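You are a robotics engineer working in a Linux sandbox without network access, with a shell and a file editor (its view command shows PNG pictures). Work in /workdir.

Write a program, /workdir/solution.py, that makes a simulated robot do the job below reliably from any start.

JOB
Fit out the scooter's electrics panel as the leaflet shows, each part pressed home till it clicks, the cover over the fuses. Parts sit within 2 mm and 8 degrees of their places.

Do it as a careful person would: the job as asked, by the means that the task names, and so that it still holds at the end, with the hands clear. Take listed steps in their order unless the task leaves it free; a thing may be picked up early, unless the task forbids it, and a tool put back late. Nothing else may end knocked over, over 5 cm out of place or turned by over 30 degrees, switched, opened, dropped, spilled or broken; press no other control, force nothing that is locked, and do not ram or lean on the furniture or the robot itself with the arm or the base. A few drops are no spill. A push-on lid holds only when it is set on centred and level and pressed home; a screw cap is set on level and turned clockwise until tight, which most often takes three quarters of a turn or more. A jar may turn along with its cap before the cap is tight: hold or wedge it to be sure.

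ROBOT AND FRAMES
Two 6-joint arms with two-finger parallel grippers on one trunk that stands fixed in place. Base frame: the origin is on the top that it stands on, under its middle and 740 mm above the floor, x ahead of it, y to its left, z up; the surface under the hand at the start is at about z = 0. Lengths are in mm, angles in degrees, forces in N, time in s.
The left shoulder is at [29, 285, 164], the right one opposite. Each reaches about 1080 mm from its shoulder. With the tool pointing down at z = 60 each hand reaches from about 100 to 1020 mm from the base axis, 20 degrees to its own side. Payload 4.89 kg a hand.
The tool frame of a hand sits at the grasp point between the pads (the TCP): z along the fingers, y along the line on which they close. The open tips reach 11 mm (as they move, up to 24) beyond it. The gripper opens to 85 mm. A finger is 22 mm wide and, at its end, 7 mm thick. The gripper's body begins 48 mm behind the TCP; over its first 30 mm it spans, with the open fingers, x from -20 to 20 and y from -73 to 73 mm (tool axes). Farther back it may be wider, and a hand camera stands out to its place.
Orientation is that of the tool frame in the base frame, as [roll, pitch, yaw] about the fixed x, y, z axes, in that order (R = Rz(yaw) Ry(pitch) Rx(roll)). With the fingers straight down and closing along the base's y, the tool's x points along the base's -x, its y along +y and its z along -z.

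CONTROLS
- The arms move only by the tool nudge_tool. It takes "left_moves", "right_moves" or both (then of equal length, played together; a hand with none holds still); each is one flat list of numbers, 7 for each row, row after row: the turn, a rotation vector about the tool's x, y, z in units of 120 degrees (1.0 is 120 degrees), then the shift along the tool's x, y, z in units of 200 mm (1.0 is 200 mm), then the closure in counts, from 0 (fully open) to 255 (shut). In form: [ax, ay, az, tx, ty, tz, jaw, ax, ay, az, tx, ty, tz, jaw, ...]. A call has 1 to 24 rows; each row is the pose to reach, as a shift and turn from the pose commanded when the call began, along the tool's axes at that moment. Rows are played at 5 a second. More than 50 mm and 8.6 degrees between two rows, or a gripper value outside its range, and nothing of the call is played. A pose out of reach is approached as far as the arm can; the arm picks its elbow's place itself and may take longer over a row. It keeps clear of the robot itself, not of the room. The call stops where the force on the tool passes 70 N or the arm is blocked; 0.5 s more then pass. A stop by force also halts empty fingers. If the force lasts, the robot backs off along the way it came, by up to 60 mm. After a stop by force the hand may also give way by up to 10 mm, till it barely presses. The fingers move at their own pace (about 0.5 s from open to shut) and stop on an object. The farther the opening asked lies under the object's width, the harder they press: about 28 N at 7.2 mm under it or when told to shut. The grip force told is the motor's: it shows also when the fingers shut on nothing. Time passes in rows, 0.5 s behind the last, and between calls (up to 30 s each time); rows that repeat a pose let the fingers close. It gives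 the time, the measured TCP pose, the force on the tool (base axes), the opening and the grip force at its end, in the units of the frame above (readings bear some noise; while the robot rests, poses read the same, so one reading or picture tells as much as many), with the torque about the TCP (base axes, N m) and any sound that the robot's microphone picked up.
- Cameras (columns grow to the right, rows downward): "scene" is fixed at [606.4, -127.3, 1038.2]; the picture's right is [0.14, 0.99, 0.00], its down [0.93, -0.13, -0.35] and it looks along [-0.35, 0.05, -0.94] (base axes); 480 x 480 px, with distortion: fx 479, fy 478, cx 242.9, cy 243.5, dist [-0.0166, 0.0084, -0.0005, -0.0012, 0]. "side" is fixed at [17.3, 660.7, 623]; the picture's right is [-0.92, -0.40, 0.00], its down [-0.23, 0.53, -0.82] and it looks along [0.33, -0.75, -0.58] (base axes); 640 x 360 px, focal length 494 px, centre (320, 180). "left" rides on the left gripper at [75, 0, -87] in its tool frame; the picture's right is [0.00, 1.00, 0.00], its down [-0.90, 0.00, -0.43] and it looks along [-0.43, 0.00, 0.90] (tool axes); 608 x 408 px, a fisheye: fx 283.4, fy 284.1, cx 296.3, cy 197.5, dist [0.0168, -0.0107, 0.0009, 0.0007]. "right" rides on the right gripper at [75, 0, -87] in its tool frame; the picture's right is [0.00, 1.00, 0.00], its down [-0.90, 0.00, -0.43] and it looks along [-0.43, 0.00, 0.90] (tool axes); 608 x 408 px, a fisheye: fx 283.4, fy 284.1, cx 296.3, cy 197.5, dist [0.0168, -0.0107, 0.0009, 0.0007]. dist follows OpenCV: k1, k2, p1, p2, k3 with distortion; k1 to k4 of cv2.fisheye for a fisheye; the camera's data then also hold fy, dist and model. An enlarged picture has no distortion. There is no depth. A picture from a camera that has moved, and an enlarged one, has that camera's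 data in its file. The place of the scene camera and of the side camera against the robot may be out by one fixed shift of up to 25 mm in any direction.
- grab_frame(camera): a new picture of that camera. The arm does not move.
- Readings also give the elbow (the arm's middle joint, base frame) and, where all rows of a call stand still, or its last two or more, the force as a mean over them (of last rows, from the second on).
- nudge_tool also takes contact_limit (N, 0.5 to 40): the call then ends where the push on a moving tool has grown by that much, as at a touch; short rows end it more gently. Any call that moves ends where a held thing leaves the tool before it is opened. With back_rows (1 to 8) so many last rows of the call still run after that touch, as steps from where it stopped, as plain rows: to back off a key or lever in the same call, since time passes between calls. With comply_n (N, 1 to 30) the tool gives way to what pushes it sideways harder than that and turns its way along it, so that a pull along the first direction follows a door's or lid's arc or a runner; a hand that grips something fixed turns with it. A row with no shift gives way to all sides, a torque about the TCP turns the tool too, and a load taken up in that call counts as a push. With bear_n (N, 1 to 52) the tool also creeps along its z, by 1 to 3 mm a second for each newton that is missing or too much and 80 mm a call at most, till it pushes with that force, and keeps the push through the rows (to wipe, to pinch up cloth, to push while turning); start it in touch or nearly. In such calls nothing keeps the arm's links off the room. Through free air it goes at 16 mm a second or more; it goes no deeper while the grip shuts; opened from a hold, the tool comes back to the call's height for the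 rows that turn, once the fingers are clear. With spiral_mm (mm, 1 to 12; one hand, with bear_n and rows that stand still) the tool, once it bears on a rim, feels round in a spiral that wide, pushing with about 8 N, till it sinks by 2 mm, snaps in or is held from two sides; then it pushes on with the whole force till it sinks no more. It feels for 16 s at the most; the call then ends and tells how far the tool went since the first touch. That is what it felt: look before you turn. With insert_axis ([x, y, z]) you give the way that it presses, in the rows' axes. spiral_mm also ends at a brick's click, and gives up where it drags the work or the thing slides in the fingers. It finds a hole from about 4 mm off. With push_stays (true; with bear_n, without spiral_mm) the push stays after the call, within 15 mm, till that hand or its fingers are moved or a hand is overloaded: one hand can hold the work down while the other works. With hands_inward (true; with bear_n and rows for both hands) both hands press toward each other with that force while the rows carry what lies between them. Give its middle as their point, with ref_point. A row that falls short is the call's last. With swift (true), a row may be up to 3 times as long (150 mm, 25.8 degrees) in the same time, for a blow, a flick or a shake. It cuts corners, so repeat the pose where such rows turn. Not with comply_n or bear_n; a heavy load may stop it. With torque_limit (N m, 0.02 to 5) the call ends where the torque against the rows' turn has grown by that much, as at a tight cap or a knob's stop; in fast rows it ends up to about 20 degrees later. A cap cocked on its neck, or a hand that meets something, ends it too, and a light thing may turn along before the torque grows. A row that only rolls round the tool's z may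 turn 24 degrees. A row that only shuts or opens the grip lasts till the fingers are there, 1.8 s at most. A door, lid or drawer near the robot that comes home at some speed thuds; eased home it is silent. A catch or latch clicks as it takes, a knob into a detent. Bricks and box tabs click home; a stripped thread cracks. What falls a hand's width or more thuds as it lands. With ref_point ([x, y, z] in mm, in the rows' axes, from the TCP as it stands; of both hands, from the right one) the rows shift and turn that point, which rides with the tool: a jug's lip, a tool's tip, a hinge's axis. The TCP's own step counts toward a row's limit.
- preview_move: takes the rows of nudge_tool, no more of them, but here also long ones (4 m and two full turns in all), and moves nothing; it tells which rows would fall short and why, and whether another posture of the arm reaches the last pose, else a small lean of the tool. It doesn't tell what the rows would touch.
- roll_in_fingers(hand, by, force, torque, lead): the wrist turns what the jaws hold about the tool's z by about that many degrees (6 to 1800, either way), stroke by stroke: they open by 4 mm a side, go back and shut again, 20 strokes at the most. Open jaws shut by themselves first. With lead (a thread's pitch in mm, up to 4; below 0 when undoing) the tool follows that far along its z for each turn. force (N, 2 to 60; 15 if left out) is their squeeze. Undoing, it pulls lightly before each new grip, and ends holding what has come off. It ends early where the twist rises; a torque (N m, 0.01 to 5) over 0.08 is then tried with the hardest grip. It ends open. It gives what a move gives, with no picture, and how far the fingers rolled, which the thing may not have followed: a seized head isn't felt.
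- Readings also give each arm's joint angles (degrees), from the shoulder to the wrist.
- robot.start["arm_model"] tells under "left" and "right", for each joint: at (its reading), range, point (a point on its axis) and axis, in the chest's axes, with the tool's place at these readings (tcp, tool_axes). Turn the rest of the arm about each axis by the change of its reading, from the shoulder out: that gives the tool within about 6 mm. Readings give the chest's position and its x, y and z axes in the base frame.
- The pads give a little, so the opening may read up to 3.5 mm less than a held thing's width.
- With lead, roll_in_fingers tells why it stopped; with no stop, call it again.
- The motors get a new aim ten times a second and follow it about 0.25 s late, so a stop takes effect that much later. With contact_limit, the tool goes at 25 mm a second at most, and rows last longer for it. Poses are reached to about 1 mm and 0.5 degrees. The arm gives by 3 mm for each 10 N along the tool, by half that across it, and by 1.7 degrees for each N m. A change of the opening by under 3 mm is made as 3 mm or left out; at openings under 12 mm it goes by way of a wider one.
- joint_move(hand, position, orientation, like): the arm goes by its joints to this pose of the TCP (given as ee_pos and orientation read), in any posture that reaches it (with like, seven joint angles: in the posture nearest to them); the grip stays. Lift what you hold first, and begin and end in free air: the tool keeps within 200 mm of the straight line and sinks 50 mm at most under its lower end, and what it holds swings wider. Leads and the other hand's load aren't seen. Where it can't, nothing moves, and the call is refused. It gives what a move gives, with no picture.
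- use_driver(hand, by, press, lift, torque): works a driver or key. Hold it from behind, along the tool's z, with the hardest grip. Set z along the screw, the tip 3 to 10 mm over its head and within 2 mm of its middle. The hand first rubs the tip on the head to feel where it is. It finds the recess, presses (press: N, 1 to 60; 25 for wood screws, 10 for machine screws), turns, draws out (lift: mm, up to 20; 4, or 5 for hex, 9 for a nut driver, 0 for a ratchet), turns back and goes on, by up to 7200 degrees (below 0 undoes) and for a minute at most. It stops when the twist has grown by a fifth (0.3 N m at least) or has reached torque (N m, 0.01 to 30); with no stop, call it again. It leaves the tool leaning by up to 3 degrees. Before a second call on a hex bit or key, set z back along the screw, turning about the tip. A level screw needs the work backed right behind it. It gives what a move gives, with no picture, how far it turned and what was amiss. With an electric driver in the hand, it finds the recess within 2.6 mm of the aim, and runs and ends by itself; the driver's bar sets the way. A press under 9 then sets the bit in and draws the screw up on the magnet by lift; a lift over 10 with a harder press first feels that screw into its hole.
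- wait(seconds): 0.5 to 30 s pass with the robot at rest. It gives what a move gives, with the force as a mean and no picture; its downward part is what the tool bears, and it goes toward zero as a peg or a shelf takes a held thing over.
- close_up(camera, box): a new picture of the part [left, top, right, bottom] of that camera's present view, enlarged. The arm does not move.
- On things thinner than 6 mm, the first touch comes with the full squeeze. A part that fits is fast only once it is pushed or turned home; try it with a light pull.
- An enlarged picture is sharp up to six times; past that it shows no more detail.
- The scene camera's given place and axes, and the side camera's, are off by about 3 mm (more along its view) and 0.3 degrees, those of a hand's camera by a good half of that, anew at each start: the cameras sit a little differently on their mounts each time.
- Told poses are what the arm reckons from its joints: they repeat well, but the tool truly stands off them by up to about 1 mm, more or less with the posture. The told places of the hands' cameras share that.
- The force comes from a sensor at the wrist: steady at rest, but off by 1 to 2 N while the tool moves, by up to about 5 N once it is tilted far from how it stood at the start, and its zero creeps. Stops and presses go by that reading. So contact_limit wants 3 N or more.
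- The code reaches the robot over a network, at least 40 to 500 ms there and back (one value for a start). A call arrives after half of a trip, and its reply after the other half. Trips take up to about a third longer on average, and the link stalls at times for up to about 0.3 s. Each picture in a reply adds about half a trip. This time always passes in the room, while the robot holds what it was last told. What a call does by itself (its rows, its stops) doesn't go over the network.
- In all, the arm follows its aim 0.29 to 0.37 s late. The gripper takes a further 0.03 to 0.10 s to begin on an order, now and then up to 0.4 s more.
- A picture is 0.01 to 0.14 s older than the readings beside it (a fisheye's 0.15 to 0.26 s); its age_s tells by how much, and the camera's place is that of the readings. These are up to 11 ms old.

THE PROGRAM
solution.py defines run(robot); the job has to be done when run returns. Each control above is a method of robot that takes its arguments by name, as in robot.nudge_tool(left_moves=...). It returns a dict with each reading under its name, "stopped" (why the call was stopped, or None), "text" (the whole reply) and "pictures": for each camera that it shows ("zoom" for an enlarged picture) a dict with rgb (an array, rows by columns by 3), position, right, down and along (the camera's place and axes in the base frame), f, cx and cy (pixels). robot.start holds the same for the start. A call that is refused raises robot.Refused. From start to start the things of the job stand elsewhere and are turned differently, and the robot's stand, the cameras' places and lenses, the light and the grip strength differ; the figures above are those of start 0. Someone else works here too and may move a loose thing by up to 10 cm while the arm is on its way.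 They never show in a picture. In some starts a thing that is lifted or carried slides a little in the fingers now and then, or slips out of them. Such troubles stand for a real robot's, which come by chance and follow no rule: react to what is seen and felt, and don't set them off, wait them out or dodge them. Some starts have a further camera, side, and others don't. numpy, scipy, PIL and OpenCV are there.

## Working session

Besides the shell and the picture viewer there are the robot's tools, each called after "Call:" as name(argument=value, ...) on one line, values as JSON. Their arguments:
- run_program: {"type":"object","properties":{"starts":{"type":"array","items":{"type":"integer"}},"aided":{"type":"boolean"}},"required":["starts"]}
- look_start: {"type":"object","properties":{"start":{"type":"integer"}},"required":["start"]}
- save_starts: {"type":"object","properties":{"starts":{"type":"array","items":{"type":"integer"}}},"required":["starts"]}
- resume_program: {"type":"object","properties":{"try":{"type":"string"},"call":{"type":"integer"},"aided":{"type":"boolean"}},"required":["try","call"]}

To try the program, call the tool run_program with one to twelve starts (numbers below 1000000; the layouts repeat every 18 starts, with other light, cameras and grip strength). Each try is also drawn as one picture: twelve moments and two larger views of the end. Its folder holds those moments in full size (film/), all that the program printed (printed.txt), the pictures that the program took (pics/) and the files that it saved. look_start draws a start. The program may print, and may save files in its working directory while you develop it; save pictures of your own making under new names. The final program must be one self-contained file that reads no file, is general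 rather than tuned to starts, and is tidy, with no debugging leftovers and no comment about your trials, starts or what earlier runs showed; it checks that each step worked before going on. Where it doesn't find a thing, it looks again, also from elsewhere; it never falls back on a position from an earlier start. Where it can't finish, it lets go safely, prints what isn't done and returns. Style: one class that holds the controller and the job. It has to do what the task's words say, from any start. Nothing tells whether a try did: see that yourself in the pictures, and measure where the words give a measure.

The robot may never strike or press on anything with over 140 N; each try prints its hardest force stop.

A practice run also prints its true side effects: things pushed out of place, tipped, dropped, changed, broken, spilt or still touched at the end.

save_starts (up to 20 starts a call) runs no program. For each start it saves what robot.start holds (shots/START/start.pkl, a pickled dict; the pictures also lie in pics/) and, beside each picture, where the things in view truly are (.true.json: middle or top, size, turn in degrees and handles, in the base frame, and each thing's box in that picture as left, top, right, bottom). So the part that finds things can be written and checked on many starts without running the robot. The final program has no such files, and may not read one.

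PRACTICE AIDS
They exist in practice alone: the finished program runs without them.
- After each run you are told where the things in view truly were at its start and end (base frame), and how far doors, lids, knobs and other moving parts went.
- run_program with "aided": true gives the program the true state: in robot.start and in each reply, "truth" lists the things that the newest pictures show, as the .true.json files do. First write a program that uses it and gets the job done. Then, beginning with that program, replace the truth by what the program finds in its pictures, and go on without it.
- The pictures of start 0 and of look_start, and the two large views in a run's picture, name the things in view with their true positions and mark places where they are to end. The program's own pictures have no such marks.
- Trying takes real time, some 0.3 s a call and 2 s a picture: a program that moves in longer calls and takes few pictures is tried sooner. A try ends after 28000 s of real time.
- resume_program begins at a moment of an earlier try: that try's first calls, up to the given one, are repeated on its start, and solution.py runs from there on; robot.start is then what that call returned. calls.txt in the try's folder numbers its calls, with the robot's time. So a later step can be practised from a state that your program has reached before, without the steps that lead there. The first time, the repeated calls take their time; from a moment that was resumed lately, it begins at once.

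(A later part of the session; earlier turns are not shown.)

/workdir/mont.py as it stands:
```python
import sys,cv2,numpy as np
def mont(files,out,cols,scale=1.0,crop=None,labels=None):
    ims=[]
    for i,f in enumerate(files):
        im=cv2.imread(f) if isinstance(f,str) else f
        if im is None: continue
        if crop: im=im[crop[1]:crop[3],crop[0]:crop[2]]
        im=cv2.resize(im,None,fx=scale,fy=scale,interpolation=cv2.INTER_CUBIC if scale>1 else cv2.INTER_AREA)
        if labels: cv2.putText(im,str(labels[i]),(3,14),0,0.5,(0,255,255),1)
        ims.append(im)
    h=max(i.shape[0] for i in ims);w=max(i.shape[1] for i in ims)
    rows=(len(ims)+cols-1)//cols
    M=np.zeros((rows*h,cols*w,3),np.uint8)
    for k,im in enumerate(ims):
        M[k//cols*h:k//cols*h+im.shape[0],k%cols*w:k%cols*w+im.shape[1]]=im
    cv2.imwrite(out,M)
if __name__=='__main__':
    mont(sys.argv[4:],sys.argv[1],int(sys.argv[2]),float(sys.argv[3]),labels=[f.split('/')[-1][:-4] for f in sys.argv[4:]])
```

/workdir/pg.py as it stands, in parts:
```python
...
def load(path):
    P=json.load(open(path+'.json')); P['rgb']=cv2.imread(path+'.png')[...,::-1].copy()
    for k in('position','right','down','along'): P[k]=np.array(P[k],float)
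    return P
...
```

Call:
run_program(starts=[0,1,3,4,5,6], aided=true)

```text
start 0: the program ran to its end; ended at 37 s after 31 calls; force stops 0; side effects: none; picture: runs/006_start0/film.png
truly, at the start (base frame, mm): starter relay middle [548.0, 263.0, 14.0], turned -173.0 degrees; lamp relay middle [157.0, -13.0, 14.0], turned 180.0 degrees; flasher relay middle [249.0, 48.0, 15.0], turned 55.0 degrees; ignition unit middle [231.0, -32.0, 15.0], turned 177.0 degrees; voltage regulator middle [396.0, -449.0, 16.0], turned -93.0 degrees; diode pack middle [398.0, 154.0, 8.0], turned -88.0 degrees; orange fuse middle [496.0, -111.0, 3.0], turned 55.0 degrees; red fuse middle [365.0, -276.0, 3.0], turned 134.0 degrees; blue fuse middle [277.0, -494.0, 3.0], turned 93.0 degrees; yellow fuse middle [200.0, -376.0, 3.0], turned 4.0 degrees; green fuse middle [206.0, -272.0, 3.0], turned -154.0 degrees; fuse cover middle [440.0, 220.0, 12.0], turned 167.0 degrees; leaflet middle [636.0, -119.0, 133.0], turned -89.0 degrees; fuse block middle [290.0, -340.0, 6.0], turned -90.0 degrees
truly, at the end (base frame, mm): starter relay middle [548.0, 263.0, 14.0], turned -173.0 degrees; lamp relay middle [157.0, -13.0, 14.0], turned 180.0 degrees; flasher relay middle [249.0, 48.0, 15.0], turned 55.0 degrees; ignition unit middle [231.0, -32.0, 15.0], turned 177.0 degrees; voltage regulator middle [396.0, -449.0, 16.0], turned -93.0 degrees; diode pack middle [398.0, 154.0, 8.0], turned -88.0 degrees; orange fuse middle [496.0, -111.0, 3.0], turned 55.0 degrees; red fuse middle [365.0, -276.0, 3.0], turned 134.0 degrees; blue fuse middle [277.0, -494.0, 3.0], turned 93.0 degrees; yellow fuse middle [200.0, -376.0, 3.0], turned 4.0 degrees; green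 fuse middle [206.0, -272.0, 3.0], turned -154.0 degrees; fuse cover middle [440.0, 220.0, 12.0], turned 167.0 degrees; fuse block middle [290.0, -340.0, 6.0], turned -90.0 degrees
 t 11.6 [359.4, 341.6, 321.3] [179.9, -10.0, 90.0] F [0.3, 0.4, 0.1] T [-0.07, 0.06, 0.01] open 85.3 0.0 stop None
 t 14.7 [360.5, 71.0, 321.4] [180.0, -10.0, 90.0] F [0.2, 0.6, 0.2] T [-0.09, 0.04, 0.02] open 85.3 0.0 stop None
 t 25.1 [359.8, -341.1, 321.6] [-179.7, -9.9, -90.1] F [-0.2, -0.9, 0.5] T [0.13, -0.05, 0.0] open 85.3 0.1 stop None
 t 30.8 [359.5, -71.1, 319.6] [179.9, -10.2, -90.1] F [-0.2, -0.7, 0.4] T [0.1, -0.06, -0.02] open 85.3 0.1 stop None
53.998756885528564

start 1: the program ran to its end; ended at 41 s after 31 calls; force stops 0; side effects: none; picture: runs/006_start1/film.png
truly, at the start (base frame, mm): starter relay middle [392.0, 184.0, 14.0], turned -174.0 degrees; lamp relay middle [518.0, -30.0, 14.0], turned 115.0 degrees; flasher relay middle [305.0, 218.0, 15.0], turned 18.0 degrees; ignition unit middle [571.0, -422.0, 15.0], turned -109.0 degrees; voltage regulator middle [486.0, -131.0, 16.0], turned 58.0 degrees; diode pack middle [332.0, 138.0, 8.0], turned 61.0 degrees; orange fuse middle [388.0, -275.0, 3.0], turned -146.0 degrees; red fuse middle [474.0, -257.0, 3.0], turned -55.0 degrees; blue fuse middle [194.0, -301.0, 3.0], turned -13.0 degrees; yellow fuse middle [458.0, -302.0, 3.0], turned 54.0 degrees; green fuse middle [409.0, -487.0, 3.0], turned 161.0 degrees; fuse cover middle [500.0, 203.0, 12.0], turned -120.0 degrees; leaflet middle [668.0, 7.0, 133.0], turned -92.0 degrees; fuse block middle [290.0, -340.0, 6.0], turned -90.0 degrees
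truly, at the end (base frame, mm): starter relay middle [392.0, 184.0, 14.0], turned -174.0 degrees; lamp relay middle [518.0, -30.0, 14.0], turned 115.0 degrees; flasher relay middle [305.0, 218.0, 15.0], turned 18.0 degrees; ignition unit middle [571.0, -422.0, 15.0], turned -109.0 degrees; voltage regulator middle [486.0, -131.0, 16.0], turned 58.0 degrees; diode pack middle [332.0, 138.0, 8.0], turned 61.0 degrees; orange fuse middle [388.0, -275.0, 3.0], turned -146.0 degrees; red fuse middle [474.0, -257.0, 3.0], turned -55.0 degrees; blue fuse middle [194.0, -301.0, 3.0], turned -13.0 degrees; yellow fuse middle [458.0, -302.0, 3.0], turned 54.0 degrees; green fuse middle [409.0, -487.0, 3.0], turned 161.0 degrees; fuse cover middle [500.0, 203.0, 12.0], turned -120.0 degrees; fuse block middle [290.0, -340.0, 6.0], turned -90.0 degrees
 t 12.5 [360.5, 342.0, 321.7] [-179.9, -10.0, 90.2] F [0.2, 0.4, 0.8] T [-0.06, 0.04, 0.0] open 85.1 0.0 stop None
 t 15.7 [358.6, 71.1, 320.9] [179.7, -10.0, 89.7] F [0.3, 0.3, 0.6] T [-0.04, 0.04, 0.01] open 85.1 0.0 stop None
 t 27.0 [359.9, -340.9, 321.7] [179.9, -10.1, -90.5] F [0.4, 0.2, -0.1] T [0.0, 0.04, -0.01] open 85.1 0.1 stop None
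 t 33.3 [358.7, -71.4, 322.0] [179.8, -9.8, -89.6] F [1.1, -0.1, -0.2] T [0.05, 0.13, -0.05] open 85.1 0.1 stop None
56.81613540649414

start 3: the program ran to its end; ended at 37 s after 31 calls; force stops 0; side effects: none; picture: runs/006_start3/film.png
truly, at the start (base frame, mm): starter relay middle [287.0, 334.0, 14.0], turned -5.0 degrees; lamp relay middle [117.0, 182.0, 14.0], turned -54.0 degrees; flasher relay middle [193.0, 305.0, 15.0], turned 11.0 degrees; ignition unit middle [387.0, -95.0, 15.0], turned -56.0 degrees; voltage regulator middle [439.0, -203.0, 16.0], turned 139.0 degrees; diode pack middle [134.0, 318.0, 8.0], turned -156.0 degrees; orange fuse middle [154.0, 9.0, 3.0], turned -79.0 degrees; red fuse middle [184.0, 121.0, 3.0], turned 128.0 degrees; blue fuse middle [92.0, -13.0, 3.0], turned 39.0 degrees; yellow fuse middle [344.0, -230.0, 3.0], turned -68.0 degrees; green fuse middle [445.0, 40.0, 3.0], turned 145.0 degrees; fuse cover middle [497.0, 360.0, 12.0], turned -159.0 degrees; leaflet middle [619.0, 66.0, 133.0], turned -89.0 degrees; fuse block middle [240.0, -140.0, 6.0], turned -90.0 degrees
truly, at the end (base frame, mm): starter relay middle [287.0, 334.0, 14.0], turned -5.0 degrees; lamp relay middle [117.0, 182.0, 14.0], turned -54.0 degrees; flasher relay middle [193.0, 305.0, 15.0], turned 11.0 degrees; ignition unit middle [387.0, -95.0, 15.0], turned -56.0 degrees; voltage regulator middle [439.0, -203.0, 16.0], turned 139.0 degrees; diode pack middle [134.0, 318.0, 8.0], turned -156.0 degrees; orange fuse middle [154.0, 9.0, 3.0], turned -79.0 degrees; red fuse middle [184.0, 121.0, 3.0], turned 128.0 degrees; blue fuse middle [92.0, -13.0, 3.0], turned 39.0 degrees; yellow fuse middle [344.0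, -230.0, 3.0], turned -68.0 degrees; green fuse middle [445.0, 40.0, 3.0], turned 145.0 degrees; fuse cover middle [497.0, 360.0, 12.0], turned -159.0 degrees
 t 12.1 [360.0, 341.7, 321.6] [-179.8, -9.9, 90.0] F [0.5, 0.3, 0.4] T [-0.06, 0.08, 0.03] open 85.3 0.1 stop None
 t 16.9 [359.4, 71.6, 320.9] [-180.0, -10.0, 90.1] F [-0.2, -0.1, 0.0] T [0.01, -0.02, 0.0] open 85.3 0.1 stop None
 t 27.1 [360.3, -341.2, 321.3] [179.9, -9.8, -90.0] F [0.2, -0.9, 0.3] T [0.12, 0.0, 0.0] open 85.3 0.0 stop None
 t 30.3 [359.4, -71.0, 320.5] [-179.9, -10.4, -90.1] F [-0.3, 0.2, 0.1] T [-0.01, -0.06, 0.02] open 85.3 0.0 stop None
59.345624685287476

start 4: the program ran to its end; ended at 38 s after 31 calls; force stops 0; side effects: none; picture: runs/006_start4/film.png
truly, at the start (base frame, mm): starter relay middle [392.0, 267.0, 14.0], turned -158.0 degrees; lamp relay middle [140.0, 290.0, 14.0], turned 161.0 degrees; flasher relay middle [469.0, 215.0, 15.0], turned -80.0 degrees; ignition unit middle [338.0, -253.0, 15.0], turned -95.0 degrees; voltage regulator middle [177.0, -84.0, 16.0], turned 115.0 degrees; diode pack middle [168.0, 63.0, 8.0], turned -122.0 degrees; orange fuse middle [107.0, 124.0, 3.0], turned 43.0 degrees; red fuse middle [492.0, -247.0, 3.0], turned 22.0 degrees; blue fuse middle [499.0, -329.0, 3.0], turned 120.0 degrees; yellow fuse middle [465.0, -13.0, 3.0], turned -28.0 degrees; green fuse middle [96.0, -241.0, 3.0], turned 151.0 degrees; fuse cover middle [452.0, 369.0, 12.0], turned 125.0 degrees; leaflet middle [615.0, 139.0, 133.0], turned -91.0 degrees; fuse block middle [240.0, -240.0, 6.0], turned -90.0 degrees
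truly, at the end (base frame, mm): starter relay middle [392.0, 267.0, 14.0], turned -158.0 degrees; lamp relay middle [140.0, 290.0, 14.0], turned 161.0 degrees; flasher relay middle [469.0, 215.0, 15.0], turned -80.0 degrees; ignition unit middle [338.0, -253.0, 15.0], turned -95.0 degrees; voltage regulator middle [177.0, -84.0, 16.0], turned 115.0 degrees; diode pack middle [168.0, 63.0, 8.0], turned -122.0 degrees; orange fuse middle [107.0, 124.0, 3.0], turned 43.0 degrees; red fuse middle [492.0, -247.0, 3.0], turned 22.0 degrees; blue fuse middle [499.0, -329.0, 3.0], turned 120.0 degrees; yellow fuse middle [465.0, -13.0, 3.0], turned -28.0 degrees; green fuse middle [96.0, -241.0, 3.0], turned 151.0 degrees; fuse cover middle [452.0, 369.0, 12.0], turned 125.0 degrees; fuse block middle [240.0, -240.0, 6.0], turned -90.0 degrees; leaflet middle [615.0, 139.0, 133.0], turned -91.0 degrees
 t 11.9 [359.8, 341.8, 321.3] [179.8, -10.1, 90.2] F [-0.1, 0.0, -0.3] T [0.03, -0.02, -0.01] open 85.3 0.1 stop None
 t 16.6 [358.5, 71.2, 322.2] [-179.9, -9.8, 89.9] F [-0.4, -0.5, -0.5] T [0.08, -0.06, -0.02] open 85.3 0.0 stop None
 t 26.8 [360.2, -341.3, 321.3] [179.8, -10.2, -89.8] F [0.6, 0.0, -0.2] T [-0.02, 0.09, -0.04] open 85.3 0.1 stop None
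 t 30.3 [360.6, -71.1, 322.2] [180.0, -10.0, -90.0] F [0.2, -0.5, 0.2] T [0.06, 0.05, -0.01] open 85.3 0.1 stop None
59.249109983444214

start 5: the program ran to its end; ended at 34 s after 32 calls; force stops 0; side effects: none; picture: runs/006_start5/film.png
truly, at the start (base frame, mm): starter relay middle [161.0, 1.0, 14.0], turned -16.0 degrees; lamp relay middle [114.0, 215.0, 14.0], turned -135.0 degrees; flasher relay middle [437.0, 479.0, 15.0], turned 142.0 degrees; ignition unit middle [339.0, -141.0, 15.0], turned 138.0 degrees; voltage regulator middle [353.0, -271.0, 16.0], turned -161.0 degrees; diode pack middle [333.0, 300.0, 8.0], turned -102.0 degrees; orange fuse middle [415.0, -289.0, 3.0], turned -127.0 degrees; red fuse middle [80.0, -66.0, 3.0], turned 125.0 degrees; blue fuse middle [435.0, -236.0, 3.0], turned 96.0 degrees; yellow fuse middle [177.0, -255.0, 3.0], turned -6.0 degrees; green fuse middle [153.0, 81.0, 3.0], turned 139.0 degrees; fuse cover middle [452.0, 107.0, 12.0], turned -62.0 degrees; leaflet middle [615.0, -28.0, 133.0], turned -92.0 degrees; fuse block middle [240.0, -190.0, 6.0], turned -90.0 degrees
truly, at the end (base frame, mm): starter relay middle [161.0, 1.0, 14.0], turned -16.0 degrees; lamp relay middle [114.0, 215.0, 14.0], turned -135.0 degrees; flasher relay middle [437.0, 479.0, 15.0], turned 142.0 degrees; ignition unit middle [339.0, -141.0, 15.0], turned 138.0 degrees; voltage regulator middle [353.0, -271.0, 16.0], turned -161.0 degrees; diode pack middle [333.0, 300.0, 8.0], turned -102.0 degrees; orange fuse middle [415.0, -289.0, 3.0], turned -127.0 degrees; red fuse middle [80.0, -66.0, 3.0], turned 125.0 degrees; blue fuse middle [435.0, -236.0, 3.0], turned 96.0 degrees; yellow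 fuse middle [177.0, -255.0, 3.0], turned -6.0 degrees; green fuse middle [153.0, 81.0, 3.0], turned 139.0 degrees; fuse cover middle [452.0, 107.0, 12.0], turned -62.0 degrees; fuse block middle [240.0, -190.0, 6.0], turned -90.0 degrees
 t 11.5 [359.7, 341.0, 321.1] [180.0, -10.2, 90.2] F [0.2, 0.3, 0.3] T [-0.04, 0.02, 0.02] open 85.2 0.1 stop None
 t 14.9 [358.5, 71.1, 322.8] [180.0, -9.9, 89.8] F [-0.5, 0.1, -0.3] T [-0.01, -0.06, 0.0] open 85.2 0.2 stop None
 t 24.0 [360.4, -341.3, 321.8] [179.6, -10.2, -89.9] F [0.1, -0.1, 0.4] T [0.04, 0.01, -0.01] open 85.2 0.0 stop None
 t 27.5 [359.4, -71.1, 321.9] [-179.9, -10.1, -90.0] F [-0.2, -0.6, -0.3] T [0.09, -0.03, -0.01] open 85.2 0.0 stop None
56.498870849609375

start 6: the program ran to its end; ended at 33 s after 32 calls; force stops 0; side effects: none; picture: runs/006_start6/film.png
truly, at the start (base frame, mm): starter relay middle [190.0, 127.0, 14.0], turned 11.0 degrees; lamp relay middle [129.0, 304.0, 14.0], turned 116.0 degrees; flasher relay middle [325.0, 281.0, 15.0], turned 3.0 degrees; ignition unit middle [357.0, -274.0, 15.0], turned 67.0 degrees; voltage regulator middle [440.0, -41.0, 16.0], turned 161.0 degrees; diode pack middle [466.0, 64.0, 8.0], turned -92.0 degrees; orange fuse middle [330.0, -353.0, 3.0], turned 10.0 degrees; red fuse middle [173.0, 5.0, 3.0], turned 128.0 degrees; blue fuse middle [423.0, -139.0, 3.0], turned 19.0 degrees; yellow fuse middle [366.0, -189.0, 3.0], turned 12.0 degrees; green fuse middle [266.0, -370.0, 3.0], turned -36.0 degrees; fuse cover middle [459.0, 320.0, 12.0], turned -83.0 degrees; leaflet middle [613.0, 23.0, 133.0], turned -93.0 degrees; fuse block middle [240.0, -240.0, 6.0], turned -90.0 degrees
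truly, at the end (base frame, mm): starter relay middle [190.0, 127.0, 14.0], turned 11.0 degrees; lamp relay middle [129.0, 304.0, 14.0], turned 116.0 degrees; flasher relay middle [325.0, 281.0, 15.0], turned 3.0 degrees; ignition unit middle [357.0, -274.0, 15.0], turned 67.0 degrees; voltage regulator middle [440.0, -41.0, 16.0], turned 161.0 degrees; diode pack middle [466.0, 64.0, 8.0], turned -92.0 degrees; orange fuse middle [330.0, -353.0, 3.0], turned 10.0 degrees; red fuse middle [173.0, 5.0, 3.0], turned 128.0 degrees; blue fuse middle [423.0, -139.0, 3.0], turned 19.0 degrees; yellow fuse middle [366.0, -189.0, 3.0], turned 12.0 degrees; green fuse middle [266.0, -370.0, 3.0], turned -36.0 degrees; fuse cover middle [459.0, 320.0, 12.0], turned -83.0 degrees; fuse block middle [240.0, -240.0, 6.0], turned -90.0 degrees
 t 11.2 [359.5, 341.5, 321.0] [180.0, -10.0, 89.8] F [0.1, 0.4, 0.0] T [-0.08, 0.04, 0.0] open 85.2 0.1 stop None
 t 14.8 [360.1, 71.2, 321.2] [179.8, -9.9, 89.9] F [-0.1, -0.4, -0.2] T [0.04, 0.0, -0.02] open 85.2 0.0 stop None
 t 23.5 [359.9, -341.5, 321.7] [180.0, -9.9, -89.9] F [-0.2, 0.3, 0.4] T [-0.02, -0.05, 0.01] open 85.2 0.1 stop None
 t 27.1 [360.3, -71.2, 320.3] [179.9, -10.0, -90.1] F [0.1, -0.2, 0.1] T [0.04, 0.0, 0.02] open 85.2 0.2 stop None
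56.321434020996094
```

```bash
df -h /workdir | tail -1
```

```text
/dev/vda        252G  1.7G   80G   3% /
```

```bash
cd /workdir; cat > dev.py <<'E'
import pickle,glob,time,sys,json
for f in sorted(glob.glob('/workdir/src/[a-e]_*.py')): exec(compile(open(f).read(),f,'exec'))
from mont import mont
np.set_printoptions(precision=2,suppress=True,linewidth=170)
def shots(path): return pickle.load(open(path+'/shots.pkl','rb'))
def bgr(a): return np.ascontiguousarray(a[...,::-1])
E
python3 -c "
from dev import *
ims=[]
for s in (0,3,5):
    ims+=[bgr(v.rgb) for v in shots(f'runs/006_start{s}') if v.tag=='survey']
mont(ims,'v/a.png',3,0.9)
S=shots('runs/006_start3'); mont([bgr(v.rgb) for v in S if v.tag!='survey'],'v/b.png',6,0.4)
"
```

```text
(no output)
```

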